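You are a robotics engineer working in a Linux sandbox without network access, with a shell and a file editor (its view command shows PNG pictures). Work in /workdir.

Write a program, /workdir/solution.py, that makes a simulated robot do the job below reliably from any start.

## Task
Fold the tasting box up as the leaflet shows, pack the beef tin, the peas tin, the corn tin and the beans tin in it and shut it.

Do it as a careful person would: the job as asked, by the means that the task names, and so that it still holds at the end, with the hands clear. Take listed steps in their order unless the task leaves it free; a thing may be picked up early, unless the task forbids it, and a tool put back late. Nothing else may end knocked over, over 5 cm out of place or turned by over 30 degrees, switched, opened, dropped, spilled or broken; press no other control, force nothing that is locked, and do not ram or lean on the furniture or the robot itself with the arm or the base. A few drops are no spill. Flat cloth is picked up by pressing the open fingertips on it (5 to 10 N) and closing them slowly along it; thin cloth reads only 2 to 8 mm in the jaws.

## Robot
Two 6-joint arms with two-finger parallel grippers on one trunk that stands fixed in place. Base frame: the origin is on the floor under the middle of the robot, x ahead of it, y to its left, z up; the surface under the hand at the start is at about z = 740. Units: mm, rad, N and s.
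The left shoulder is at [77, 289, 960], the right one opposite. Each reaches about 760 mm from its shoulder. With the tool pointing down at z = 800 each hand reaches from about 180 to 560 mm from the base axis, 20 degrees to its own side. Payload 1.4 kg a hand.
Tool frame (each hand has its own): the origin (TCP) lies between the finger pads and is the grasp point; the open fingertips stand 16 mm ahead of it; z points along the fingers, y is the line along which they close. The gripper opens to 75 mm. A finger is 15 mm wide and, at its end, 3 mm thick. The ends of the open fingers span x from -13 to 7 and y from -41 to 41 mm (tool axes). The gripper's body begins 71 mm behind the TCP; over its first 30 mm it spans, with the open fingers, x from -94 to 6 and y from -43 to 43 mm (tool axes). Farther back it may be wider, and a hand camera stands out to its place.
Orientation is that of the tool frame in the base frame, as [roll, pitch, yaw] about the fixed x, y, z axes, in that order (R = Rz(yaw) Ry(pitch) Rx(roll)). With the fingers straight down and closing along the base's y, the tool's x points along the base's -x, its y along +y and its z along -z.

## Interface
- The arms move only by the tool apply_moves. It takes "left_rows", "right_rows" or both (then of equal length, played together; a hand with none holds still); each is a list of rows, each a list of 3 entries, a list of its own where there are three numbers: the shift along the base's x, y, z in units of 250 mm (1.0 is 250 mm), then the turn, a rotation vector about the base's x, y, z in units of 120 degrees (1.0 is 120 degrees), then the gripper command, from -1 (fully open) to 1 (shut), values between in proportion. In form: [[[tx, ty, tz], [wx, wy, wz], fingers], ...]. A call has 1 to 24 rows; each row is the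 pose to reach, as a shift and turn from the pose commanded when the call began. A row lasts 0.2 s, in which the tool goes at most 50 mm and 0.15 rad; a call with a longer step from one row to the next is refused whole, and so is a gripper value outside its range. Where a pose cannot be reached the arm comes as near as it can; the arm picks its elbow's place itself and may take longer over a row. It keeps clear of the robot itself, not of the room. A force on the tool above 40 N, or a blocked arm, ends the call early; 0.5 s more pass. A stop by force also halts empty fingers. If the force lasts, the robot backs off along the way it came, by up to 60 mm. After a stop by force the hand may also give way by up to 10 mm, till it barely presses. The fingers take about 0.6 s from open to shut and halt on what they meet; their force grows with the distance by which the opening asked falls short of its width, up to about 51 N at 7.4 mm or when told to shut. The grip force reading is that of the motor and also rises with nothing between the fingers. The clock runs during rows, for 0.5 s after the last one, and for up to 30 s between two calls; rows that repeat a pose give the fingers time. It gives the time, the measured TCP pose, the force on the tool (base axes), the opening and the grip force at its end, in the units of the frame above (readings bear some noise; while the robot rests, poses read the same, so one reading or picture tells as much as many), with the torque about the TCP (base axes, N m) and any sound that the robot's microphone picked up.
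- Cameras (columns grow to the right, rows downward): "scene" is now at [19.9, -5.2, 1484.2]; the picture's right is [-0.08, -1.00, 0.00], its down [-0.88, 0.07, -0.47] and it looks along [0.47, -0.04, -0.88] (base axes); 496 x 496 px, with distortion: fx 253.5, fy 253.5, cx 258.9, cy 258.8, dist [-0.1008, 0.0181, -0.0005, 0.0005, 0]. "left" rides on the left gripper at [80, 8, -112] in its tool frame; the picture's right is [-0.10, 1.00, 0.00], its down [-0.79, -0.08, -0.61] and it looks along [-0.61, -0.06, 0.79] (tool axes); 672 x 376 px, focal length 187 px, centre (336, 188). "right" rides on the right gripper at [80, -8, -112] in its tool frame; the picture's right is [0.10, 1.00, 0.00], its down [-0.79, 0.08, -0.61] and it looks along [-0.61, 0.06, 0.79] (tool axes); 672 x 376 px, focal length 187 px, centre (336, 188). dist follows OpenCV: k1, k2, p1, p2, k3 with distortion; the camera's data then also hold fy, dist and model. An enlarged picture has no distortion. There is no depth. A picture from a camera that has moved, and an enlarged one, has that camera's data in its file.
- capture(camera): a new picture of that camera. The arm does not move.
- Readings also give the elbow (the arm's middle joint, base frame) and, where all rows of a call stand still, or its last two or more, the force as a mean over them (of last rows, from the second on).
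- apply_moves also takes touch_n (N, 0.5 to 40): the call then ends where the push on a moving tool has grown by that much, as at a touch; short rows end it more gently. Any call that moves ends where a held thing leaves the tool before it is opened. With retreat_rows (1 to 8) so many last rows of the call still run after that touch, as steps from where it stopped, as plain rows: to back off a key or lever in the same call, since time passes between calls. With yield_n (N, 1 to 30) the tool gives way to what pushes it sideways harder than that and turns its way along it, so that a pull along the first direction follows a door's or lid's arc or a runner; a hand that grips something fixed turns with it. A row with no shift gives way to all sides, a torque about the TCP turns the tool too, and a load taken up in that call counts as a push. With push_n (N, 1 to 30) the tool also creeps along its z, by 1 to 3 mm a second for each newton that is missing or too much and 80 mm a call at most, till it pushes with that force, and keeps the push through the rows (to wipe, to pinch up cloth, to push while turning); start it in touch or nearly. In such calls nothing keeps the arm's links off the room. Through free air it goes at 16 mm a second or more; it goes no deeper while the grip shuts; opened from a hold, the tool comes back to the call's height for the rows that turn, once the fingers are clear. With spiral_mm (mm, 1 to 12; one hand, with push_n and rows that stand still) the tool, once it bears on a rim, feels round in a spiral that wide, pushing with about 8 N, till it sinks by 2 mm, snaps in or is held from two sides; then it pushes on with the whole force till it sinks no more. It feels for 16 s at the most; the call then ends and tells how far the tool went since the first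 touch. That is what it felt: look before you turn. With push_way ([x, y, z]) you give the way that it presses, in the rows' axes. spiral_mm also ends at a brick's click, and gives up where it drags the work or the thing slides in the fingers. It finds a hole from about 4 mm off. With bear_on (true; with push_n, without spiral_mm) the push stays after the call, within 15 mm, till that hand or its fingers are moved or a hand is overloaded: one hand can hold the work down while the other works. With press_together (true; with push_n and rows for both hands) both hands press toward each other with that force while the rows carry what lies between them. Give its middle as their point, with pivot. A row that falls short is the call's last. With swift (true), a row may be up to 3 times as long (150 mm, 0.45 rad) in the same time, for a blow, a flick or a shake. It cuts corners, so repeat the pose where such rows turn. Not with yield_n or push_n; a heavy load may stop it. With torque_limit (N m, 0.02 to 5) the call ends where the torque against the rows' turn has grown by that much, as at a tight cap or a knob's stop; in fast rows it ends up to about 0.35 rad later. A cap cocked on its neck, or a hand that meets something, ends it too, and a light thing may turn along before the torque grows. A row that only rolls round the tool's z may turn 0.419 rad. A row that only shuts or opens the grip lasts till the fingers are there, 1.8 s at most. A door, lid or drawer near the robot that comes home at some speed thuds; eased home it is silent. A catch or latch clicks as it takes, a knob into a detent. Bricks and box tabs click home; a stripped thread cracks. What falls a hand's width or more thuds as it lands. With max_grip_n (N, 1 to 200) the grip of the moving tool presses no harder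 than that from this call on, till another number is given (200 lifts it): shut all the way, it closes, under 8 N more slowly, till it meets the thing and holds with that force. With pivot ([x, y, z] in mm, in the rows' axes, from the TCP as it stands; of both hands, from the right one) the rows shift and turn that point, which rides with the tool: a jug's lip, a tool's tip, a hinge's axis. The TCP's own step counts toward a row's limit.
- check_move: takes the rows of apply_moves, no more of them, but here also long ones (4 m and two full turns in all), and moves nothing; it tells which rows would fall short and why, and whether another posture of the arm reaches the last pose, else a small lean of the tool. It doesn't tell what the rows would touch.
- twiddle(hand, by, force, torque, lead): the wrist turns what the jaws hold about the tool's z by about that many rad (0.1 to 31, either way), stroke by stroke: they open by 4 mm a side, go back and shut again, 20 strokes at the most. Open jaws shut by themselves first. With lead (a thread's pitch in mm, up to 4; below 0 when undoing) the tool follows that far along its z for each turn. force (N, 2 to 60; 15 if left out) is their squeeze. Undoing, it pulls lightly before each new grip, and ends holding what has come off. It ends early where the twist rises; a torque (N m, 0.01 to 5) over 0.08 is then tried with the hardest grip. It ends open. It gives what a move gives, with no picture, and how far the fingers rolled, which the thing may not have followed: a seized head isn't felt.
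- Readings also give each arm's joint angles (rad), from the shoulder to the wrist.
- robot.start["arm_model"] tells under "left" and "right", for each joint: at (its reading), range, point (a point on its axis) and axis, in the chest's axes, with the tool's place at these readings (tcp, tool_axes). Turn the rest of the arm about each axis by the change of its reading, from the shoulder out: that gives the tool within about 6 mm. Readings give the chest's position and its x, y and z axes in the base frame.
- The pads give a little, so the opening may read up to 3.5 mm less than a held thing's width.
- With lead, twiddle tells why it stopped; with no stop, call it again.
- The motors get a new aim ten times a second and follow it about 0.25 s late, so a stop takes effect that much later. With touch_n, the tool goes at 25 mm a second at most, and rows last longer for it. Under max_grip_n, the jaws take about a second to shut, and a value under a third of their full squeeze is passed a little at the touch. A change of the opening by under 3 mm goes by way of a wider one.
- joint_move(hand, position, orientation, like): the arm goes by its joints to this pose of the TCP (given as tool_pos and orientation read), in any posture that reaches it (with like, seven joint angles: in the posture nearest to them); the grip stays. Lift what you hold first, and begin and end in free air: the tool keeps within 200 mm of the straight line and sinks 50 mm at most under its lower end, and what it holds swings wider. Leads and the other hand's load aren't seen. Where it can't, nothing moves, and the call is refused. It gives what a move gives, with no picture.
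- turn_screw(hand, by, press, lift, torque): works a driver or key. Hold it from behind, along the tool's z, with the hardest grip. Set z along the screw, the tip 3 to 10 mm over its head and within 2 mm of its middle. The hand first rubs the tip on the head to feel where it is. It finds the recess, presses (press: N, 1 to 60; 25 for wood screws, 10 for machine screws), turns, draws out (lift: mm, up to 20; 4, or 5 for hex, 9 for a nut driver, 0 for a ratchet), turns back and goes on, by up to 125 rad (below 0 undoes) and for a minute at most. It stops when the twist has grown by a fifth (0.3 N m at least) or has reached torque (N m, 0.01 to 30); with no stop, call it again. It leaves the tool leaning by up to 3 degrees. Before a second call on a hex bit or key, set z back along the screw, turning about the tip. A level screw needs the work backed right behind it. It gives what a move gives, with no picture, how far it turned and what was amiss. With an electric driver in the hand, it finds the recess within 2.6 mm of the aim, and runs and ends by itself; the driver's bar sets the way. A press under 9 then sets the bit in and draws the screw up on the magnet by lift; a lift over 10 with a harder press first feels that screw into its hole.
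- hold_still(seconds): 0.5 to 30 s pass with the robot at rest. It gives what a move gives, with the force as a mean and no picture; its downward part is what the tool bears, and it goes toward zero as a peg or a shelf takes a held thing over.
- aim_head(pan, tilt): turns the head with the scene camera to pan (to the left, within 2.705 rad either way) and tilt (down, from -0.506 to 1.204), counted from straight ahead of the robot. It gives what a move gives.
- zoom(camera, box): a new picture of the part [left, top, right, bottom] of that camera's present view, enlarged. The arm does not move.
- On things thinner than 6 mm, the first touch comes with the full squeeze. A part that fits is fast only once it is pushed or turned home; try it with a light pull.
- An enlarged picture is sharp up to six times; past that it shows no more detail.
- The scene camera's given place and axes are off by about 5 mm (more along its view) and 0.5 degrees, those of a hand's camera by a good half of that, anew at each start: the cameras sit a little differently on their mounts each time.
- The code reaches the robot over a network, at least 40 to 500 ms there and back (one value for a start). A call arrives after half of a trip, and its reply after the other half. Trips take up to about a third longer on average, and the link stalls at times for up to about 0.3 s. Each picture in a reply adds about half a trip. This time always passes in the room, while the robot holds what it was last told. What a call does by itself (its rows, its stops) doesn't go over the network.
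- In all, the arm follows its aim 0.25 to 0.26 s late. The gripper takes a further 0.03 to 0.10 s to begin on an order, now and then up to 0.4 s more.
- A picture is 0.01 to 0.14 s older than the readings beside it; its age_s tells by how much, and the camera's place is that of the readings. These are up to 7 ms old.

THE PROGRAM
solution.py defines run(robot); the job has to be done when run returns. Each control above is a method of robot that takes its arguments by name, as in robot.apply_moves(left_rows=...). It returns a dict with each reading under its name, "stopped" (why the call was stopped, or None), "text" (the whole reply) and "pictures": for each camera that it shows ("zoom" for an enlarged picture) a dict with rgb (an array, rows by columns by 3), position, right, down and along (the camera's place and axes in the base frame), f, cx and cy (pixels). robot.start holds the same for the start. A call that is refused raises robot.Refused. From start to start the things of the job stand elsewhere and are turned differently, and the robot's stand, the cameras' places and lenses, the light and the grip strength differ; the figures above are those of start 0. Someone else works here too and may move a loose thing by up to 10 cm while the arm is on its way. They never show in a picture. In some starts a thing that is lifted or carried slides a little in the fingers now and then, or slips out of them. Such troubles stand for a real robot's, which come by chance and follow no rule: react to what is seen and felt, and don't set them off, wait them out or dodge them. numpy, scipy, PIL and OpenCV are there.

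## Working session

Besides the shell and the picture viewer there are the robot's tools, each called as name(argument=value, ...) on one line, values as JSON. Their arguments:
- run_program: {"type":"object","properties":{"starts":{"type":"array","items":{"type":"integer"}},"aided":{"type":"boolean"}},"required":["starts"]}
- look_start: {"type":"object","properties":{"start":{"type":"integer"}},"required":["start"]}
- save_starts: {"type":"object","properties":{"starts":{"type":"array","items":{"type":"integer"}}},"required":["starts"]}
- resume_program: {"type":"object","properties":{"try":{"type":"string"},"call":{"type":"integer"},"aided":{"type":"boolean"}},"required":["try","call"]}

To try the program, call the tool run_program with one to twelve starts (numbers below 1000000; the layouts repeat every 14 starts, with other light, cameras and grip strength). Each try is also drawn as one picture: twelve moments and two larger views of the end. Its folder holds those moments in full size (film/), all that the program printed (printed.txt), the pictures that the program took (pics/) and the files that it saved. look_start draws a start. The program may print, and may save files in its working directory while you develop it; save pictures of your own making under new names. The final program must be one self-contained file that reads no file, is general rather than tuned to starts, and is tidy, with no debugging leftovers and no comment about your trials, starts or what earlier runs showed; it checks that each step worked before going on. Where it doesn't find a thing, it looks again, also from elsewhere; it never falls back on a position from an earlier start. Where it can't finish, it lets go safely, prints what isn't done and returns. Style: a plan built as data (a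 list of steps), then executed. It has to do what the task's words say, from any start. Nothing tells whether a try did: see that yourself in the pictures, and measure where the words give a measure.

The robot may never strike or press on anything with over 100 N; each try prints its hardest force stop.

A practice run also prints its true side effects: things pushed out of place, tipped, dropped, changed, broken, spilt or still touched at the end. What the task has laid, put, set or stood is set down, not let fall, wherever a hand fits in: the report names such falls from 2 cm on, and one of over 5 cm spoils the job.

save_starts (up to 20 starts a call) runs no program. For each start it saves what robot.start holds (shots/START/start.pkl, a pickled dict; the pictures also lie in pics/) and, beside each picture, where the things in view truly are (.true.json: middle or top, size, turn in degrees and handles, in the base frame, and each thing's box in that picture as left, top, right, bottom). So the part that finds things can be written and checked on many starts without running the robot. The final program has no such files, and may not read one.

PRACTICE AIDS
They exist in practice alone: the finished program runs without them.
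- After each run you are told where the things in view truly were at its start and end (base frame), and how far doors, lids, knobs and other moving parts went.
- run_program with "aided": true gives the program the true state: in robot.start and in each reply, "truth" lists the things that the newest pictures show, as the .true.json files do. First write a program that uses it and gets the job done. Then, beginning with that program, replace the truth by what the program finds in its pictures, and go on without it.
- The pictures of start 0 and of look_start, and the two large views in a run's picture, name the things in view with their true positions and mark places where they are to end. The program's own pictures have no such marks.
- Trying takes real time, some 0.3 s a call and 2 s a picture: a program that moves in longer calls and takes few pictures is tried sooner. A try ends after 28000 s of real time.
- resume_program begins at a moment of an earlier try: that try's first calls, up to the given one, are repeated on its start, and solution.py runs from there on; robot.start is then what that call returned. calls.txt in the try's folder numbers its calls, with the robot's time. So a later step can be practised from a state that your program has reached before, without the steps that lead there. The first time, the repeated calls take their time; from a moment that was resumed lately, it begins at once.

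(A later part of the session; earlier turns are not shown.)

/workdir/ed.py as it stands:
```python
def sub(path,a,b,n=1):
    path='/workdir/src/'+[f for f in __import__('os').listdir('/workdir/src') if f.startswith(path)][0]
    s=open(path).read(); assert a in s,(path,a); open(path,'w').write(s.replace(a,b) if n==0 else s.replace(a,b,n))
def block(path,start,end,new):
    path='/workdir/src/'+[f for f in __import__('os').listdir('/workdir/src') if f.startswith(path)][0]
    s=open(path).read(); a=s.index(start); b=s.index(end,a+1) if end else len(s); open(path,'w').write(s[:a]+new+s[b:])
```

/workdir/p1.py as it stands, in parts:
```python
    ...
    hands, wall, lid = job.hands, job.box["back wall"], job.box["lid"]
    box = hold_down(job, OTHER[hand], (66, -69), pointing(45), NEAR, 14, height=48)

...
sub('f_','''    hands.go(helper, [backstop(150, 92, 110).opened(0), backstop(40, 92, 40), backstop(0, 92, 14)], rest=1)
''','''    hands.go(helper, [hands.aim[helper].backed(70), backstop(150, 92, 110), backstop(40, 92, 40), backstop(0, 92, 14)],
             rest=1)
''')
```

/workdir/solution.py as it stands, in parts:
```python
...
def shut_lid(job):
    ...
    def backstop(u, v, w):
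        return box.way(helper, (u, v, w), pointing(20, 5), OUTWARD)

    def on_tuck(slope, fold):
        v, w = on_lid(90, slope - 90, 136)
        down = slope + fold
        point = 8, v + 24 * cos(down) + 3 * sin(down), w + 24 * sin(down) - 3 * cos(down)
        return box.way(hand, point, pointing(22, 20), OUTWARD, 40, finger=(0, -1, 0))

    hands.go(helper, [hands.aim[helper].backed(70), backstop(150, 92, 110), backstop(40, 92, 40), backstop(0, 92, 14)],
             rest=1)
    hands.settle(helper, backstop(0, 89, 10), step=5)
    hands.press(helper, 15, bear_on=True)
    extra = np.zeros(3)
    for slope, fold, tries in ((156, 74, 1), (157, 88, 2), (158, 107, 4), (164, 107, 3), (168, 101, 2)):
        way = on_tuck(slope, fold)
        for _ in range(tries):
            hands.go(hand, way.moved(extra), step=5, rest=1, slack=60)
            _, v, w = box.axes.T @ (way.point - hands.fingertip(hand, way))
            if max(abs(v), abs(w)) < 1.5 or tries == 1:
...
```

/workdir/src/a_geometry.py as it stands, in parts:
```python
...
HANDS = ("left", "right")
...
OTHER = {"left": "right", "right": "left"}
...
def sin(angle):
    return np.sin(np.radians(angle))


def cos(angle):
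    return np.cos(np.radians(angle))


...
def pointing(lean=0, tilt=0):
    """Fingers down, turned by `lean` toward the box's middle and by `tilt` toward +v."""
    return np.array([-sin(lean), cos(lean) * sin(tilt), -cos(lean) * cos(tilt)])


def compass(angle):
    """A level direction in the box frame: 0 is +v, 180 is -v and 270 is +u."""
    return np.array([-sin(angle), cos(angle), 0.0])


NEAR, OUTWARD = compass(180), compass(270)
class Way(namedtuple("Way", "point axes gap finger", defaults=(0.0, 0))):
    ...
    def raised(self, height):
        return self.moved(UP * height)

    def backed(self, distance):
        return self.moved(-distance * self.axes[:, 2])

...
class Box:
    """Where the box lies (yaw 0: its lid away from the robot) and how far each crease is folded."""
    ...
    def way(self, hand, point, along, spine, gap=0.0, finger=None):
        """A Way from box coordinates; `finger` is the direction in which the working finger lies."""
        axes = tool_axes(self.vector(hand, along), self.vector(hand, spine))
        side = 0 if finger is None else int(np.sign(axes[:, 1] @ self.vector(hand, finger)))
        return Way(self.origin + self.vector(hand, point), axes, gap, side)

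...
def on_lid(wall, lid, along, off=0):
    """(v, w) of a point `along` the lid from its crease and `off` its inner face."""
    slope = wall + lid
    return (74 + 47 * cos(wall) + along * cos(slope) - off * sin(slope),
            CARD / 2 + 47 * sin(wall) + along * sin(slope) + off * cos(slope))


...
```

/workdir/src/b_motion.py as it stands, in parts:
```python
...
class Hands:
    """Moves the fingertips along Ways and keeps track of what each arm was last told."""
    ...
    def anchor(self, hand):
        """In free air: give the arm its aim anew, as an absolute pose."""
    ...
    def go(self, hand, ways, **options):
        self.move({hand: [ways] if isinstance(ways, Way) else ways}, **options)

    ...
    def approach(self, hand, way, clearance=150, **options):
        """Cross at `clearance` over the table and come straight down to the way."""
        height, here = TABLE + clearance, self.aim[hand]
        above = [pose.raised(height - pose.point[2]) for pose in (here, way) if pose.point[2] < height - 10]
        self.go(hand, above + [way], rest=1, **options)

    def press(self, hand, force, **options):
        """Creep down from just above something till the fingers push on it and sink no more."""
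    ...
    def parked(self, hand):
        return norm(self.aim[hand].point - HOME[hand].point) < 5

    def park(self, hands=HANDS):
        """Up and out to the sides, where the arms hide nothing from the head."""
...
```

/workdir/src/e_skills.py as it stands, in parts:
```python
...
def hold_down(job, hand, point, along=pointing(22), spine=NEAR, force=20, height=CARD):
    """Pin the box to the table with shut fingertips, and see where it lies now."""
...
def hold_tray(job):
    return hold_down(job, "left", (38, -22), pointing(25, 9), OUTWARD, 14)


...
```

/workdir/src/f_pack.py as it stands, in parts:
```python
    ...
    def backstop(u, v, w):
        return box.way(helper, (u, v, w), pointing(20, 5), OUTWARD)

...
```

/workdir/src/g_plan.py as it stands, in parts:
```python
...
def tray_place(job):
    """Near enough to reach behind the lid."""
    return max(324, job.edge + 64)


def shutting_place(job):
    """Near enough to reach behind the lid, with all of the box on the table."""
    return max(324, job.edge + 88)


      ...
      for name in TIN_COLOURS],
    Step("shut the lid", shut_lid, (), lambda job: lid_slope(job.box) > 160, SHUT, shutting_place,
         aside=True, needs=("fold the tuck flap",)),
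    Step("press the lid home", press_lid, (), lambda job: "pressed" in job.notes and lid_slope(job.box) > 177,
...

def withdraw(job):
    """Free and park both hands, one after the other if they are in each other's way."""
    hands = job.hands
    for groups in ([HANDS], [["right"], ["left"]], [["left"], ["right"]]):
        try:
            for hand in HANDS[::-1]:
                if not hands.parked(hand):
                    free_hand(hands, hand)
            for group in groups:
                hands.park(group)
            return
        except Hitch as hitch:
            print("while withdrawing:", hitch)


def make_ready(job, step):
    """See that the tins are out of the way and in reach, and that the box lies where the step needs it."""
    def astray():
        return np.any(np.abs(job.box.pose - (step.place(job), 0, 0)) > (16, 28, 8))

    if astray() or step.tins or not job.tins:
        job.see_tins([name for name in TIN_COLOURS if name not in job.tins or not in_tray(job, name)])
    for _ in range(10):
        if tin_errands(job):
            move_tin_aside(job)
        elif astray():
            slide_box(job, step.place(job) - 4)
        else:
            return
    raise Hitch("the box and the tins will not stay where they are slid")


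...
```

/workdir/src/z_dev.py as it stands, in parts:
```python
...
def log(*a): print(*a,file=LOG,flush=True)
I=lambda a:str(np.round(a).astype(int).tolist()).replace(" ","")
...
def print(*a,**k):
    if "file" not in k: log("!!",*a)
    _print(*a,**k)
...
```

run_program(starts=[49], aided=true)

```text
start 49: the program ran to its end; ended at 153 s after 74 calls; force stops 1, the hardest at 42 N; side effects: none; picture: runs/079_start49/film.png
truly, at the start (base frame, mm): tasting box middle [300.0, 17.0, 741.0], turned -74.0 degrees; beef tin middle [255.0, 240.0, 750.0], turned -165.0 degrees; tasting box inside top [302.0, 17.0, 743.0], turned -74.0 degrees; peas tin middle [360.0, 355.0, 750.0], turned 27.0 degrees; corn tin middle [300.0, -200.0, 750.0], turned -30.0 degrees; beans tin middle [518.0, -156.0, 750.0], turned 48.0 degrees; tasting box right side middle [330.0, -89.0, 741.0], turned to 0.0 degrees (shut 90.0, open 0.0); tasting box right front ear middle [234.0, -116.0, 741.0], turned to -0.0 degrees (shut 90.0, open 0.0); tasting box right back ear middle [424.0, -63.0, 741.0], turned to 0.0 degrees (shut 90.0, open 0.0); tasting box front wall middle [206.0, -10.0, 741.0], turned to -0.0 degrees (shut 90.0, open 0.0); tasting box back wall middle [394.0, 43.0, 741.0], turned to -0.0 degrees (shut 90.0, open 0.0); tasting box wall top middle [180.0, -17.0, 741.0], turned to -0.0 degrees (shut 90.0, open 0.0); tasting box inner wall middle [155.0, -24.0, 741.0], turned to -0.0 degrees (shut 90.0, open 0.0); tasting box left back ear middle [364.0, 149.0, 741.0], turned to 0.0 degrees (shut 90.0, open 0.0); tasting box right lid wing middle [513.0, -27.0, 741.0], turned to 0.0 degrees (shut 90.0, open 0.0); tasting box left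 side middle [270.0, 123.0, 741.0], turned to 0.0 degrees (shut 90.0, open 0.0)
truly, at the end (base frame, mm): tasting box middle [303.0, 16.0, 741.0], turned -75.0 degrees; beef tin middle [255.0, 240.0, 750.0], turned -165.0 degrees; tasting box inside top [304.0, 16.0, 743.0], turned -75.0 degrees; peas tin middle [360.0, 355.0, 750.0], turned 27.0 degrees; corn tin middle [300.0, -200.0, 750.0], turned -30.0 degrees; beans tin middle [518.0, -156.0, 750.0], turned 48.0 degrees; tasting box left side middle [274.0, 122.0, 742.0], turned to 0.1 degrees (shut 90.0, open 0.0); tasting box left front ear middle [178.0, 96.0, 742.0], turned to 0.0 degrees (shut 90.0, open 0.0); tasting box left back ear middle [368.0, 147.0, 742.0], turned to 0.1 degrees (shut 90.0, open 0.0); tasting box front wall middle [208.0, -10.0, 742.0], turned to 0.0 degrees (shut 90.0, open 0.0); tasting box back wall middle [397.0, 41.0, 742.0], turned to 0.0 degrees (shut 90.0, open 0.0); tasting box wall top middle [182.0, -17.0, 742.0], turned to -0.0 degrees (shut 90.0, open 0.0); tasting box inner wall middle [157.0, -24.0, 742.0], turned to -0.0 degrees (shut 90.0, open 0.0); tasting box right side middle [332.0, -91.0, 742.0], turned to 0.0 degrees (shut 90.0, open 0.0); tasting box right front ear middle [235.0, -117.0, 742.0], turned to 0.0 degrees (shut 90.0, open 0.0); tasting box right back ear middle [425.0, -65.0, 742.0], turned to 0.1 degrees (shut 90.0, open 0.0)
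truly, parts that move: tasting box right side turns from 90 (shut) to 0 (open) degrees: 0 at the start, 0 to 0 on the way, 0 at the end; tasting box right front ear turns from 90 (shut) to 0 (open) degrees: -0 at the start, -0 to -0 on the way, 0 at the end; tasting box right back ear turns from 90 (shut) to 0 (open) degrees: 0 at the start, 0 to 0.1 on the way, 0.1 at the end; tasting box front wall turns from 90 (shut) to 0 (open) degrees: -0 at the start, -0 to -0 on the way, 0 at the end; tasting box back wall turns from 90 (shut) to 0 (open) degrees: -0 at the start, -0 to 0.1 on the way, 0 at the end; tasting box wall top turns from 90 (shut) to 0 (open) degrees: -0 at the start, -0 to -0 on the way, -0 at the end; tasting box inner wall turns from 90 (shut) to 0 (open) degrees: -0 at the start, -0 to -0 on the way, -0 at the end; tasting box left back ear turns from 90 (shut) to 0 (open) degrees: 0 at the start, 0 to 0.1 on the way, 0.1 at the end
```

```bash
cd /workdir && grep -v "park\| r p" runs/079_start49/log.txt | cut -c1-220
```

```text
-- 332 45 0 14
[4] run:1889 l p[-64,-137,58] e[-2,0,-1] F[0,0,1] o0 |
[5] run:1889 l p[-64,-141,32] e[-2,-4,18] F[-1,2,5] o0 |
[6] run:1889 l p[-62,-140,32] e[0,-3,18] F[-1,2,5] o0 |
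   left F [14,11,15] [256,57,772]
   left F [13,11,15] [256,57,772]
[11] run:1893 l p[-108,-128,69] e[3,11,-13] F[0,0,0] o0 |
  lag [3,1,-3]
-- 345 45 0 14
[13] run:1889 l p[-64,-126,60] e[-2,-2,1] F[0,0,2] o0 |
[14] run:1889 l p[-63,-127,15] e[-1,-3,1] F[1,1,2] o0 |
[15] run:1889 l p[-59,-127,-3] e[3,-3,-17] F[0,0,7] o0 |
   left F [-1,7,16] [272,52,735]
   left F [0,5,15] [272,51,735]
[20] run:1893 l p[-110,-117,25] e[1,10,-20] F[1,2,-1] o0 |
  lag [3,1,-4]
-- 332 45 -10 14
[22] run:1889 l p[-62,-139,60] e[0,-2,1] F[0,0,1] o0 |
[23] run:1889 l p[-62,-142,17] e[0,-5,3] F[0,1,2] o0 |
[24] run:1889 l p[-59,-143,-1] e[3,-6,-15] F[-1,-2,7] o0 |
   left F [-1,6,15] [255,52,737]
   left F [1,5,15] [255,51,737]
[29] run:1893 l p[-110,-125,26] e[0,8,-20] F[0,0,0] o0 | box[301,16,15]
  lag [3,1,-4]
-- 332 45 -10 8
[31] run:1889 l p[-63,-139,61] e[-1,-2,2] F[0,0,2] o0 |
[32] run:1889 l p[-62,-139,15] e[0,-2,1] F[-1,-1,2] o0 |
[33] run:1889 l p[-57,-140,-2] e[5,-3,-16] F[-2,-1,9] o0 |
[34] run:1889 l p[-56,-141,-2] e[1,-1,0] F[-4,-1,11] o0 |
   left F [-1,4,10] [259,56,738]
   left F [0,4,11] [259,56,738]
[39] run:1893 l p[-109,-122,28] e[-1,9,-16] F[0,0,-2] o0 |
  lag [2,1,-4]
-- 310 45 -10 8
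[41] run:1889 l p[-63,-161,61] e[-1,-2,2] F[0,-1,2] o0 |
[42] run:1889 l p[-63,-160,32] e[-1,-1,18] F[-1,-1,2] o0 |
[43] run:1889 l p[-63,-160,32] e[-1,-1,18] F[-1,1,3] o0 |
!! stopped in row 7 (left hand): the arm was blocked (hand on the robot's body); the commanded pose is now the measured one
[45] run:1893 l p[-111,-142,71] e[2,9,-10] F[0,0,-1] o0 |
  lag [1,1,-3]
-- 385 45 -10 8
[47] run:1889 l p[-61,-84,64] e[1,0,5] F[0,0,1] o0 |
[48] run:1889 l p[-60,-85,16] e[2,-1,2] F[0,0,2] o0 |
[49] run:1889 l p[-55,-86,-1] e[7,-2,-15] F[-2,-1,8] o0 |
[50] run:1889 l p[-55,-87,-2] e[1,0,-1] F[-4,-2,10] o0 |
   left F [-2,3,10] [313,54,738]
   left F [-2,3,10] [313,54,738]
[55] run:1893 l p[-108,-72,30] e[-1,5,-14] F[0,-1,-2] o0 |
  lag [2,2,-4]
-- tray 14
[57] run:1897 l p[-40,-101,61] e[-2,-3,1] F[2,0,2] o0 |
[58] run:1897 l p[-39,-100,16] e[-1,-2,1] F[0,0,3] o0 |
[59] run:1897 l p[-40,-102,2] e[-2,-4,-13] F[-1,-1,4] o0 | STOP stopped in row 4 (left hand): the force on the tool passed its limit at 42 N (the readings are from after the 
!! stopped in row 4 (left hand): the force on the tool passed its limit at 42 N (the readings are from after the stop); the commanded pose is now the measured one
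[60] run:1899 l p[-67,-107,68] e[2,3,2] F[1,1,-1] o0 |
-- tray 11
[62] run:1897 l p[-42,-98,59] e[-4,0,-1] F[-1,0,2] o0 |
[63] run:1897 l p[-40,-97,15] e[-2,1,0] F[0,0,1] o0 |
[64] run:1897 l p[-41,-98,1] e[-3,0,-14] F[-7,-6,26] o0 |
   left F [-5,5,17]
[66] run:1899 l p[-64,-98,64] e[6,10,0] F[2,1,0] o0 |
-- tray 8
[68] run:1897 l p[-41,-101,60] e[-3,-3,0] F[0,0,2] o0 |
[69] run:1897 l p[-41,-99,16] e[-3,-1,1] F[0,0,2] o0 |
[70] run:1897 l p[-39,-98,5] e[-1,0,-10] F[1,0,-2] o0 | box[303,16,15]
[71] run:1897 l p[-40,-99,2] e[-1,-1,-3] F[-4,-3,13] o0 |
   left F [-2,2,9]
[73] run:1899 l p[-66,-101,64] e[4,8,0] F[1,1,-1] o0 |
```

```bash
cd /workdir && cat > p4.py <<'EOF'
from ed import *
sub('f_','hold_down(job, OTHER[hand], (66, -69), pointing(45), NEAR, 14, height=48)','hold_down(job, OTHER[hand], (71, -69), pointing(45, -17), compass(162), 8, height=48)')
sub('f_','''    hands.go(helper, [hands.aim[helper].backed(70), backstop(150, 92, 110), backstop(40, 92, 40), backstop(0, 92, 14)],
             rest=1)
''','''    hands.go(helper, hands.aim[helper].backed(70), slack=50)
    hands.anchor(helper)
    hands.go(helper, [backstop(150, 92, 110), backstop(40, 92, 40), backstop(0, 92, 14)], rest=1)
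''')
sub('e_','pointing(25, 9), OUTWARD, 14)','pointing(25, 9), OUTWARD, 11)')
sub('g_','max(324, job.edge + 64)','max(336, job.edge + 64)')
sub('g_','max(324, job.edge + 88)','max(336, job.edge + 88)')
sub('g_','''SHUT, shutting_place,
         aside=True, needs=("fold the tuck flap",)),''','''SHUT, shutting_place, aside=True),''')
block('g_','def withdraw(job):','def make_ready','''def succeeds(action, *arguments):
    try:
        action(*arguments)
    except Hitch as hitch:
        print("while withdrawing:", hitch)
        return False
    return True


def withdraw(hands):
    """Free and park both hands. A hand that is held up tries again once the other has gone."""
    busy = [hand for hand in HANDS[::-1] if not hands.parked(hand)]
    caught = [hand for hand in busy if not succeeds(free_hand, hands, hand)]
    if caught or not succeeds(hands.park):
        for hand in 2 * sorted(busy, key=lambda hand: hand in caught):
            if not hands.parked(hand) and succeeds(free_hand, hands, hand):
                succeeds(hands.park, [hand])


''')
sub('g_','withdraw(job)','withdraw(job.hands)')
EOF
python3 p4.py && cat > x8.py <<'EOF'

def run(robot):
    h=Hands(robot); h.park()
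    def hook(box,slope,gap=75):
        wall,lid=27,0; upright=min(90,max(wall,slope-lid)); lean,tilt=np.interp(slope,(35,90),(36,22)),np.interp(slope,(35,70,95,150),(5,12,12,5))
        v,w=on_lid(upright,slope-upright,136); down=max(slope,90+tilt)
        return box.way("right",(10,v-26*cos(down)+2*sin(down),w-26*sin(down)-2*cos(down)),pointing(lean,tilt),OUTWARD,gap,finger=(0,1,0))
    for x,y in [(300,-10),(320,20),(385,0)]:
        box=Box(x,y,0); w=box.way("left",(71,-69,14),pointing(45,-17),compass(162)); log("--",x)
        DEV["job"]=type("J",(),dict(box=box))
        try:
            h.approach("left",w.raised(45)); h.go("left",w,step=15,rest=1); h.press("left",8,bear_on=True)
            h.approach("right",hook(box,27).backed(90),clearance=230); h.go("right",hook(box,27),rest=1); h.go("right",[hook(box,s) for s in (40,60,90,110)],rest=1); h.go("right",[hook(box,s) for s in (130,156)],rest=1); log("   left F",I(h.reply["left_force"]))
            h.go("right",hook(box,156,44))
            h.go("left",h.aim["left"].backed(70).raised(40),slack=50); h.anchor("left")
            b=lambda *p:box.way("left",p,pointing(20,5),OUTWARD)
            h.go("left",[b(150,92,110),b(40,92,40),b(0,92,14)],rest=1)
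        except Hitch as e: log("!!",e)
        withdraw(h)
EOF
./mk.py CHECK=True exp=x8.py
```

```text
(no output)
```

run_program(starts=[49], aided=true)

```text
start 49: the program ran to its end; ended at 126 s after 109 calls; force stops 0; side effects: none; picture: runs/080_start49/film.png
truly, at the start (base frame, mm): tasting box middle [300.0, 17.0, 741.0], turned -74.0 degrees; beef tin middle [255.0, 240.0, 750.0], turned -165.0 degrees; tasting box inside top [302.0, 17.0, 743.0], turned -74.0 degrees; peas tin middle [360.0, 355.0, 750.0], turned 27.0 degrees; corn tin middle [300.0, -200.0, 750.0], turned -30.0 degrees; beans tin middle [518.0, -156.0, 750.0], turned 48.0 degrees; tasting box right side middle [330.0, -89.0, 741.0], turned to 0.0 degrees (shut 90.0, open 0.0); tasting box right front ear middle [234.0, -116.0, 741.0], turned to -0.0 degrees (shut 90.0, open 0.0); tasting box right back ear middle [424.0, -63.0, 741.0], turned to 0.0 degrees (shut 90.0, open 0.0); tasting box front wall middle [206.0, -10.0, 741.0], turned to -0.0 degrees (shut 90.0, open 0.0); tasting box back wall middle [394.0, 43.0, 741.0], turned to -0.0 degrees (shut 90.0, open 0.0); tasting box wall top middle [180.0, -17.0, 741.0], turned to -0.0 degrees (shut 90.0, open 0.0); tasting box inner wall middle [155.0, -24.0, 741.0], turned to -0.0 degrees (shut 90.0, open 0.0); tasting box left back ear middle [364.0, 149.0, 741.0], turned to 0.0 degrees (shut 90.0, open 0.0); tasting box right lid wing middle [513.0, -27.0, 741.0], turned to 0.0 degrees (shut 90.0, open 0.0); tasting box left side middle [270.0, 123.0, 741.0], turned to 0.0 degrees (shut 90.0, open 0.0)
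truly, at the end (base frame, mm): tasting box middle [301.0, 12.0, 742.0], turned -73.0 degrees; beef tin middle [255.0, 240.0, 750.0], turned -165.0 degrees; tasting box inside top [302.0, 12.0, 743.0], turned -73.0 degrees; peas tin middle [360.0, 355.0, 750.0], turned 27.0 degrees; corn tin middle [300.0, -200.0, 750.0], turned -30.0 degrees; beans tin middle [518.0, -156.0, 750.0], turned 48.0 degrees; cup bracket middle [509.0, -605.0, 744.0], turned -90.0 degrees; catch beaker middle [566.0, -490.0, 779.0], turned -90.0 degrees; tasting box right front ear middle [236.0, -122.0, 742.0], turned to 0.0 degrees (shut 90.0, open 0.0); tasting box left back ear middle [362.0, 145.0, 742.0], turned to 0.0 degrees (shut 90.0, open 0.0); tasting box left side middle [269.0, 117.0, 742.0], turned to 0.0 degrees (shut 90.0, open 0.0); tasting box left lid wing middle [457.0, 162.0, 742.0], turned to -0.2 degrees (shut 90.0, open 0.0); tasting box right side middle [332.0, -94.0, 741.0], turned to -0.0 degrees (shut 90.0, open 0.0); tasting box left front ear middle [173.0, 88.0, 742.0], turned to 0.1 degrees (shut 90.0, open 0.0); tasting box right back ear middle [425.0, -66.0, 742.0], turned to 0.0 degrees (shut 90.0, open 0.0)
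truly, parts that move: tasting box right side turns from 90 (shut) to 0 (open) degrees: 0 at the start, 0 to 0 on the way, -0 at the end; tasting box right front ear turns from 90 (shut) to 0 (open) degrees: -0 at the start, -0 to -0 on the way, 0 at the end; tasting box right back ear turns from 90 (shut) to 0 (open) degrees: 0 at the start, 0 to 0 on the way, 0 at the end; tasting box front wall turns from 90 (shut) to 0 (open) degrees: -0 at the start, -0 to -0 on the way, 0 at the end; tasting box back wall turns from 90 (shut) to 0 (open) degrees: -0 at the start, -0 to 0.1 on the way, 0 at the end; tasting box wall top turns from 90 (shut) to 0 (open) degrees: -0 at the start, -0 to -0 on the way, -0 at the end; tasting box inner wall turns from 90 (shut) to 0 (open) degrees: -0 at the start, -0 to -0 on the way, -0 at the end; tasting box left back ear turns from 90 (shut) to 0 (open) degrees: 0 at the start, 0 to 0.1 on the way, 0 at the end
while withdrawing: a hand did not get where it was sent
```

```bash
cd /workdir && cat runs/080_start49/log.txt | cut -c1-250
```

```text
[2] park:435 l p[-429,-150,180] e[1,0,0] F[0,1,1] o75 r p[428,-154,178] e[-2,-4,-2] F[-2,-3,-1] o75 | box[300,17,16]
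-- 300
[6] run:1898 l p[-73,-70,58] e[-2,-1,-1] F[0,0,2] o0 |
[8] run:1898 l p[-72,-72,13] e[-1,-3,-1] F[-1,1,5] o0 |
[10] run:1898 l p[-71,-72,13] e[0,-3,-1] F[0,1,5] o0 |
[12] run:1899 r p[66,198,131] e[3,0,3] F[0,0,1] o75 |
[14] run:1899 r p[10,201,57] e[0,-3,1] F[1,-5,2] o75 |
[16] run:1899 r p[8,0,146] e[-2,-1,0] F[-3,2,0] o75 |
[18] run:1899 r p[13,-62,93] e[3,1,1] F[0,0,2] o75 |
   left F [7,5,10]
[20] run:1900 r p[9,-45,95] e[-1,2,2] F[3,-1,1] o44 |
[22] run:1901 l p[-117,-47,81] e[3,10,-19] F[0,0,-2] o0 |
[25] run:1903 l p[-5,86,16] e[-5,-6,2] F[-2,-2,1] o0 |
[27] free_hand:1672 r p[10,-45,95] e[0,2,2] F[0,-1,1] o69 |
[29] free_hand:1676 r p[18,-49,179] e[-1,1,-31] F[0,0,-2] o73 | SHORT right hand would fall short: row 4 (row 4: the arm would meet the other arm; short by 29.0 mm and 0.0 rad; another posture of the arm reaches the last pose)
[31] free_hand:1678 l p[-7,95,84] e[2,5,1] F[0,0,-1] o0 |
[33] park:435 l p[-442,-46,182] e[-2,4,2] F[0,-2,-1] o0 r p[420,-47,152] e[0,3,-28] F[-1,-2,-1] o73 |
-- 320
[37] run:1898 l p[-72,-66,57] e[-1,3,-2] F[0,0,3] o0 |
[39] run:1898 l p[-72,-69,13] e[-1,0,-1] F[-1,-2,2] o0 |
[41] run:1898 l p[-66,-71,1] e[5,-2,-13] F[-3,0,8] o0 | box[300,11,17]
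[43] run:1898 l p[-66,-71,1] e[0,0,0] F[-5,-4,16] o0 |
[45] run:1899 r p[65,198,129] e[2,0,1] F[0,0,1] o73 |
[47] run:1899 r p[10,204,56] e[0,0,1] F[2,-5,-1] o73 |
[49] run:1899 r p[10,-1,144] e[0,-3,-2] F[-1,1,-1] o73 |
[51] run:1899 r p[11,-64,93] e[1,-1,1] F[1,-1,2] o73 |
   left F [-3,3,8]
[53] run:1900 r p[10,-48,92] e[0,-1,-1] F[3,-2,0] o44 |
[55] run:1901 l p[-120,-48,72] e[-2,7,-13] F[0,0,-2] o0 |
[58] run:1903 l p[-6,89,15] e[-6,-3,1] F[-2,-2,1] o0 | SHORT left hand would fall short: row 23, 24 (row 23: the arm would meet the other arm; short by 4.0 mm and 0.0 rad; no clear posture reaches the last pose from here; it does w
[60] free_hand:1672 r p[10,-48,93] e[0,0,-1] F[1,-1,0] o69 |
[62] free_hand:1676 r p[16,-52,186] e[-3,-2,-24] F[-1,0,-1] o74 | SHORT right hand would fall short: row 4 (row 4: the arm would meet the other arm; short by 28.0 mm and 0.0 rad; no clear posture reaches the last pose from here; it does with 
[64] free_hand:1678 l p[-9,89,86] e[0,-1,2] F[0,0,-1] o0 |
[66] park:435 l p[-414,-69,182] e[-4,1,2] F[1,-2,-1] o0 r p[451,-67,153] e[1,3,-27] F[-1,-3,-1] o74 |
-- 385
[70] run:1898 l p[-73,-67,58] e[-2,2,-1] F[0,-1,2] o0 |
[72] run:1898 l p[-72,-68,14] e[-1,1,0] F[0,-2,2] o0 |
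[74] run:1898 l p[-67,-71,2] e[4,-2,-12] F[-3,-5,15] o0 |
[76] run:1898 l p[-67,-70,3] e[0,1,1] F[1,0,3] o0 |
[78] run:1899 r p[63,198,130] e[0,0,3] F[2,-7,-1] o74 |
[80] run:1899 r p[9,201,56] e[0,-3,2] F[1,-2,1] o74 |
[82] run:1899 r p[11,-2,145] e[1,-4,-1] F[-2,3,0] o74 |
[84] run:1899 r p[15,-62,94] e[5,1,2] F[-1,1,1] o74 |
   left F [-4,1,10]
[86] run:1900 r p[10,-45,95] e[0,3,2] F[2,-3,0] o44 |
[88] run:1901 l p[-119,-45,76] e[-1,10,-11] F[-1,1,-2] o0 |
[91] run:1903 l p[-11,91,21] e[-11,-1,7] F[-2,-4,0] o0 | SHORT left hand would fall short: row 23, 24 (row 23: the arm would meet the other arm; short by 14.0 mm and 0.0 rad; no clear posture reaches the last pose from here; it does 
[93] free_hand:1672 r p[10,-45,95] e[0,2,2] F[0,-1,0] o69 |
[95] free_hand:1676 r p[16,-47,172] e[-4,2,-38] F[-1,0,-2] o74 | SHORT right hand would fall short: row 4 (row 4: the arm would meet the other arm; short by 31.0 mm and 0.0 rad; no clear posture reaches the last pose from here; it does with 
[97] free_hand:1678 l p[-15,93,89] e[-6,3,6] F[0,0,-1] o0 |
[99] park:435 l p[-437,-135,188] e[-7,0,8] F[1,-3,-2] o0 r p[430,-135,145] e[0,0,-35] F[-2,-2,-1] o74 |
!! while withdrawing: a hand did not get where it was sent
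[101] free_hand:1676 r p[432,-129,209] e[2,6,-1] F[1,0,-1] o74 |
[103] park:435 r p[425,-141,184] e[-5,-6,4] F[0,0,0] o74 |
[106] free_hand:1678 l p[-439,-133,211] e[-3,2,-2] F[0,0,-2] o0 |
[108] park:435 l p[-428,-142,183] e[2,-7,3] F[0,-1,1] o0 |
```

```bash
cd /workdir && python3 - <<'EOF'
from ed import *
sub('f_','(u, v, w), pointing(20, 5), OUTWARD)','(u, v, w), pointing(28, 5), OUTWARD)')
sub('f_','backstop(0, 92, 14)','backstop(4, 92, 14)')
sub('f_','backstop(0, 89, 10)','backstop(4, 89, 10)')
EOF
./mk.py CHECK=True TRIES=3 && python3 -m pyflakes solution.py 2>/dev/null | head
```

```text
(no output)
```

run_program(starts=[56,57,58,59,61,63,64,65,66,67,68,69], aided=true)

```text
start 56: the program ran to its end; ended at 1669 s after 1270 calls; force stops 0; side effects: none; picture: runs/081_start56/film.png
truly, at the start (base frame, mm): tasting box middle [467.0, -88.0, 741.0], turned -124.0 degrees; beef tin middle [390.0, 220.0, 750.0], turned 71.0 degrees; tasting box inside top [469.0, -89.0, 743.0], turned -124.0 degrees; peas tin middle [533.0, 219.0, 750.0], turned 160.0 degrees; corn tin middle [274.0, -228.0, 750.0], turned -139.0 degrees; beans tin middle [407.0, -279.0, 750.0], turned -158.0 degrees; tasting box right side middle [406.0, -180.0, 741.0], turned to 0.0 degrees (shut 90.0, open 0.0); tasting box right front ear middle [323.0, -124.0, 741.0], turned to -0.0 degrees (shut 90.0, open 0.0); tasting box right back ear middle [487.0, -234.0, 741.0], turned to 0.0 degrees (shut 90.0, open 0.0); tasting box front wall middle [386.0, -34.0, 741.0], turned to -0.0 degrees (shut 90.0, open 0.0); tasting box wall top middle [364.0, -19.0, 741.0], turned to -0.0 degrees (shut 90.0, open 0.0); tasting box inner wall middle [342.0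, -4.0, 741.0], turned to 0.0 degrees (shut 90.0, open 0.0); tasting box back wall middle [549.0, -143.0, 741.0], turned to -0.0 degrees (shut 90.0, open 0.0); tasting box right lid wing middle [573.0, -279.0, 741.0], turned to 0.0 degrees (shut 90.0, open 0.0); tasting box left side middle [529.0, 3.0, 741.0], turned to 0.0 degrees (shut 90.0, open 0.0); tasting box left front ear middle [445.0, 59.0, 741.0], turned to -0.0 degrees (shut 90.0, open 0.0)
truly, at the end (base frame, mm): tasting box middle [347.0, -14.0, 741.0], turned -88.0 degrees; beef tin middle [387.0, 21.0, 753.0], turned -89.0 degrees; tasting box inside top [348.0, -14.0, 743.0], turned -88.0 degrees; peas tin middle [321.0, 24.0, 753.0], turned 93.0 degrees; tasting box right side middle [349.0, -100.0, 765.0], turned to 89.5 degrees (shut 90.0, open 0.0); tasting box right lid wing middle [354.0, -95.0, 768.0], turned to 91.1 degrees (shut 90.0, open 0.0); tasting box left side middle [344.0, 73.0, 765.0], turned to 89.5 degrees (shut 90.0, open 0.0); tasting box right front ear middle [277.0, -73.0, 765.0], turned to 89.6 degrees (shut 90.0, open 0.0); tasting box left lid wing middle [348.0, 66.0, 769.0], turned to 99.1 degrees (shut 90.0, open 0.0); cup bracket middle [559.0, -655.0, 744.0], turned -90.0 degrees; catch beaker middle [616.0, -540.0, 779.0], turned -90.0 degrees; tasting box left front ear middle [274.0, 42.0, 765.0], turned to 89.6 degrees (shut 90.0, open 0.0); tasting box right back ear middle [419.0, -71.0, 765.0], turned to 89.5 degrees (shut 90.0, open 0.0); tasting box left back ear middle [415.0, 49.0, 765.0], turned to 89.5 degrees (shut 90.0, open 0.0)
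truly, parts that move: tasting box right side turns from 90 (shut) to 0 (open) degrees: 0 at the start, 0 to 150.9 on the way, 89.5 at the end; tasting box right front ear turns from 90 (shut) to 0 (open) degrees: -0 at the start, -43.8 to 135.9 on the way, 89.6 at the end; tasting box right back ear turns from 90 (shut) to 0 (open) degrees: 0 at the start, -43.8 to 172.1 on the way, 89.5 at the end; tasting box front wall turns from 90 (shut) to 0 (open) degrees: -0 at the start, -0 to 90.7 on the way, 89.4 at the end; tasting box wall top turns from 90 (shut) to 0 (open) degrees: -0 at the start, -0 to 98.5 on the way, 89.9 at the end; tasting box inner wall turns from 90 (shut) to 0 (open) degrees: 0 at the start, 0 to 109 on the way, 89.3 at the end; tasting box back wall turns from 90 (shut) to 0 (open) degrees: -0 at the start, -0.2 to 90.5 on the way, 87.5 at the end; tasting box right lid wing turns from 90 (shut) to 0 (open) degrees: 0 at the start, 0 to 172 on the way, 91.1 at the end
The box is folded, packed and shut.

start 57: the program ran to its end; ended at 833 s after 624 calls; force stops 0; side effects: none; picture: runs/081_start57/film.png
truly, at the start (base frame, mm): tasting box middle [331.0, -46.0, 741.0], turned -88.0 degrees; beef tin middle [201.0, 180.0, 750.0], turned -178.0 degrees; tasting box inside top [333.0, -46.0, 743.0], turned -88.0 degrees; peas tin middle [455.0, 154.0, 750.0], turned 141.0 degrees; corn tin middle [505.0, -322.0, 750.0], turned -162.0 degrees; beans tin middle [352.0, -255.0, 750.0], turned 107.0 degrees; tasting box left front ear middle [227.0, 60.0, 741.0], turned to -0.0 degrees (shut 90.0, open 0.0); tasting box left side middle [327.0, 64.0, 741.0], turned to 0.0 degrees (shut 90.0, open 0.0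); tasting box right side middle [335.0, -156.0, 741.0], turned to 0.0 degrees (shut 90.0, open 0.0); tasting box front wall middle [233.0, -50.0, 741.0], turned to -0.0 degrees (shut 90.0, open 0.0); tasting box wall top middle [207.0, -51.0, 741.0], turned to -0.0 degrees (shut 90.0, open 0.0); tasting box right front ear middle [235.0, -160.0, 741.0], turned to -0.0 degrees (shut 90.0, open 0.0); tasting box inner wall middle [180.0, -52.0, 741.0], turned to 0.0 degrees (shut 90.0, open 0.0); tasting box right back ear middle [432.0, -152.0, 741.0], turned to 0.0 degrees (shut 90.0, open 0.0); tasting box left back ear middle [424.0, 68.0, 741.0], turned to 0.0 degrees (shut 90.0, open 0.0); tasting box back wall middle [429.0, -42.0, 741.0], turned to -0.0 degrees (shut 90.0, open 0.0)
truly, at the end (base frame, mm): tasting box middle [424.0, 10.0, 741.0], turned -92.0 degrees; beef tin middle [338.0, 247.0, 750.0], turned -154.0 degrees; tasting box inside top [426.0, 10.0, 743.0], turned -92.0 degrees; peas tin middle [460.0, 249.0, 750.0], turned 155.0 degrees; corn tin middle [505.0, -322.0, 750.0], turned -162.0 degrees; beans tin middle [352.0, -255.0, 750.0], turned 107.0 degrees; catch beaker middle [566.0, -540.0, 779.0], turned -90.0 degrees; cup bracket middle [509.0, -655.0, 744.0], turned -90.0 degrees; tasting box left front ear middle [345.0, 72.0, 766.0], turned to 69.8 degrees (shut 90.0, open 0.0); tasting box right side middle [421.0, -80.0, 765.0], turned to 81.8 degrees (shut 90.0, open 0.0); tasting box right front ear middle [342.0, -50.0, 769.0], turned to 71.0 degrees (shut 90.0, open 0.0); tasting box left side middle [427.0, 97.0, 765.0], turned to 87.3 degrees (shut 90.0, open 0.0)
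truly, parts that move: tasting box left front ear turns from 90 (shut) to 0 (open) degrees: -0 at the start, -42 to 133.6 on the way, 69.8 at the end; tasting box left side turns from 90 (shut) to 0 (open) degrees: 0 at the start, -0.1 to 150.4 on the way, 87.3 at the end; tasting box right side turns from 90 (shut) to 0 (open) degrees: 0 at the start, 0 to 154.4 on the way, 81.8 at the end; tasting box front wall turns from 90 (shut) to 0 (open) degrees: -0 at the start, -0 to 3 on the way, 0 at the end; tasting box wall top turns from 90 (shut) to 0 (open) degrees: -0 at the start, -0.1 to -0 on the way, 0 at the end; tasting box right front ear turns from 90 (shut) to 0 (open) degrees: -0 at the start, -56.1 to 135.7 on the way, 71 at the end; tasting box inner wall turns from 90 (shut) to 0 (open) degrees: 0 at the start, 0 to 0 on the way, -0 at the end; tasting box right back ear turns from 90 (shut) to 0 (open) degrees: 0 at the start, -56.1 to 172 on the way, 94.7 at the end
Not done: fold in the left back ear; raise the front wall; roll the inner wall down into its slots; fold the lid's right wing; fold the lid's left wing; raise the back wall; fold the tuck flap; pack the beef tin; pack the peas tin; pack the corn tin; pack the beans tin; shut the lid; press the lid home

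start 58: the program ran to its end; ended at 1359 s after 1290 calls; force stops 0; side effects: none; picture: runs/081_start58/film.png
truly, at the start (base frame, mm): tasting box middle [469.0, 47.0, 741.0], turned -73.0 degrees; beef tin middle [424.0, 276.0, 750.0], turned -141.0 degrees; tasting box inside top [470.0, 48.0, 743.0], turned -73.0 degrees; peas tin middle [556.0, 457.0, 750.0], turned 115.0 degrees; corn tin middle [488.0, -162.0, 750.0], turned -126.0 degrees; beans tin middle [650.0, -127.0, 750.0], turned -62.0 degrees; tasting box left front ear middle [341.0, 123.0, 741.0], turned to -0.0 degrees (shut 90.0, open 0.0); tasting box left side middle [436.0, 152.0, 741.0], turned to 0.0 degrees (shut 90.0, open 0.0); tasting box front wall middle [375.0, 18.0, 741.0], turned to -0.0 degrees (shut 90.0, open 0.0); tasting box left back ear middle [529.0, 181.0, 741.0], turned to 0.0 degrees (shut 90.0, open 0.0); tasting box wall top middle [350.0, 10.0, 741.0], turned to -0.0 degrees (shut 90.0, open 0.0); tasting box inner wall middle [324.0, 2.0, 741.0], turned to 0.0 degrees (shut 90.0, open 0.0); tasting box back wall middle [562.0, 76.0, 741.0], turned to -0.0 degrees (shut 90.0, open 0.0); tasting box left lid wing middle [624.0, 200.0, 741.0], turned to 0.0 degrees (shut 90.0, open 0.0); tasting box right front ear middle [406.0, -87.0, 741.0], turned to -0.0 degrees (shut 90.0, open 0.0); tasting box right side middle [502.0, -58.0, 741.0], turned to 0.0 degrees (shut 90.0, open 0.0)
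truly, at the end (base frame, mm): tasting box middle [352.0, -6.0, 741.0], turned -92.0 degrees; beef tin middle [397.0, 30.0, 753.0], turned 88.0 degrees; tasting box inside top [354.0, -6.0, 743.0], turned -92.0 degrees; peas tin middle [329.0, 33.0, 753.0], turned 87.0 degrees; corn tin middle [390.0, -45.0, 753.0], turned -93.0 degrees; beans tin middle [325.0, -43.0, 753.0], turned 88.0 degrees; tasting box right side middle [349.0, -93.0, 765.0], turned to 89.4 degrees (shut 90.0, open 0.0); tasting box right lid wing middle [354.0, -88.0, 769.0], turned to 90.7 degrees (shut 90.0, open 0.0); tasting box left side middle [356.0, 81.0, 765.0], turned to 89.4 degrees (shut 90.0, open 0.0); tasting box right front ear middle [279.0, -61.0, 765.0], turned to 89.6 degrees (shut 90.0, open 0.0); cup bracket middle [609.0, -555.0, 744.0], turned -90.0 degrees; tasting box left lid wing middle [360.0, 73.0, 769.0], turned to 98.9 degrees (shut 90.0, open 0.0); tasting box left front ear middle [284.0, 54.0, 765.0], turned to 89.6 degrees (shut 90.0, open 0.0); tasting box right back ear middle [421.0, -69.0, 765.0], turned to 89.6 degrees (shut 90.0, open 0.0); catch beaker middle [666.0, -440.0, 779.0], turned -90.0 degrees
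truly, parts that move: tasting box left front ear turns from 90 (shut) to 0 (open) degrees: -0 at the start, -35.8 to 133.3 on the way, 89.6 at the end; tasting box left side turns from 90 (shut) to 0 (open) degrees: 0 at the start, 0 to 148.8 on the way, 89.4 at the end; tasting box front wall turns from 90 (shut) to 0 (open) degrees: -0 at the start, -0 to 90.7 on the way, 89.4 at the end; tasting box left back ear turns from 90 (shut) to 0 (open) degrees: 0 at the start, -35.7 to 172 on the way, 89.3 at the end; tasting box wall top turns from 90 (shut) to 0 (open) degrees: -0 at the start, -0 to 92.7 on the way, 86.7 at the end; tasting box inner wall turns from 90 (shut) to 0 (open) degrees: 0 at the start, 0 to 107.8 on the way, 92.4 at the end; tasting box back wall turns from 90 (shut) to 0 (open) degrees: -0 at the start, -1.4 to 90 on the way, 87.4 at the end; tasting box left lid wing turns from 90 (shut) to 0 (open) degrees: 0 at the start, 0 to 172 on the way, 98.9 at the end
fold up the right side: the finger has found nothing to press on
The box is folded, packed and shut.

start 59: the program ran to its end; ended at 1752 s after 1321 calls; force stops 0; side effects: none; picture: runs/081_start59/film.png
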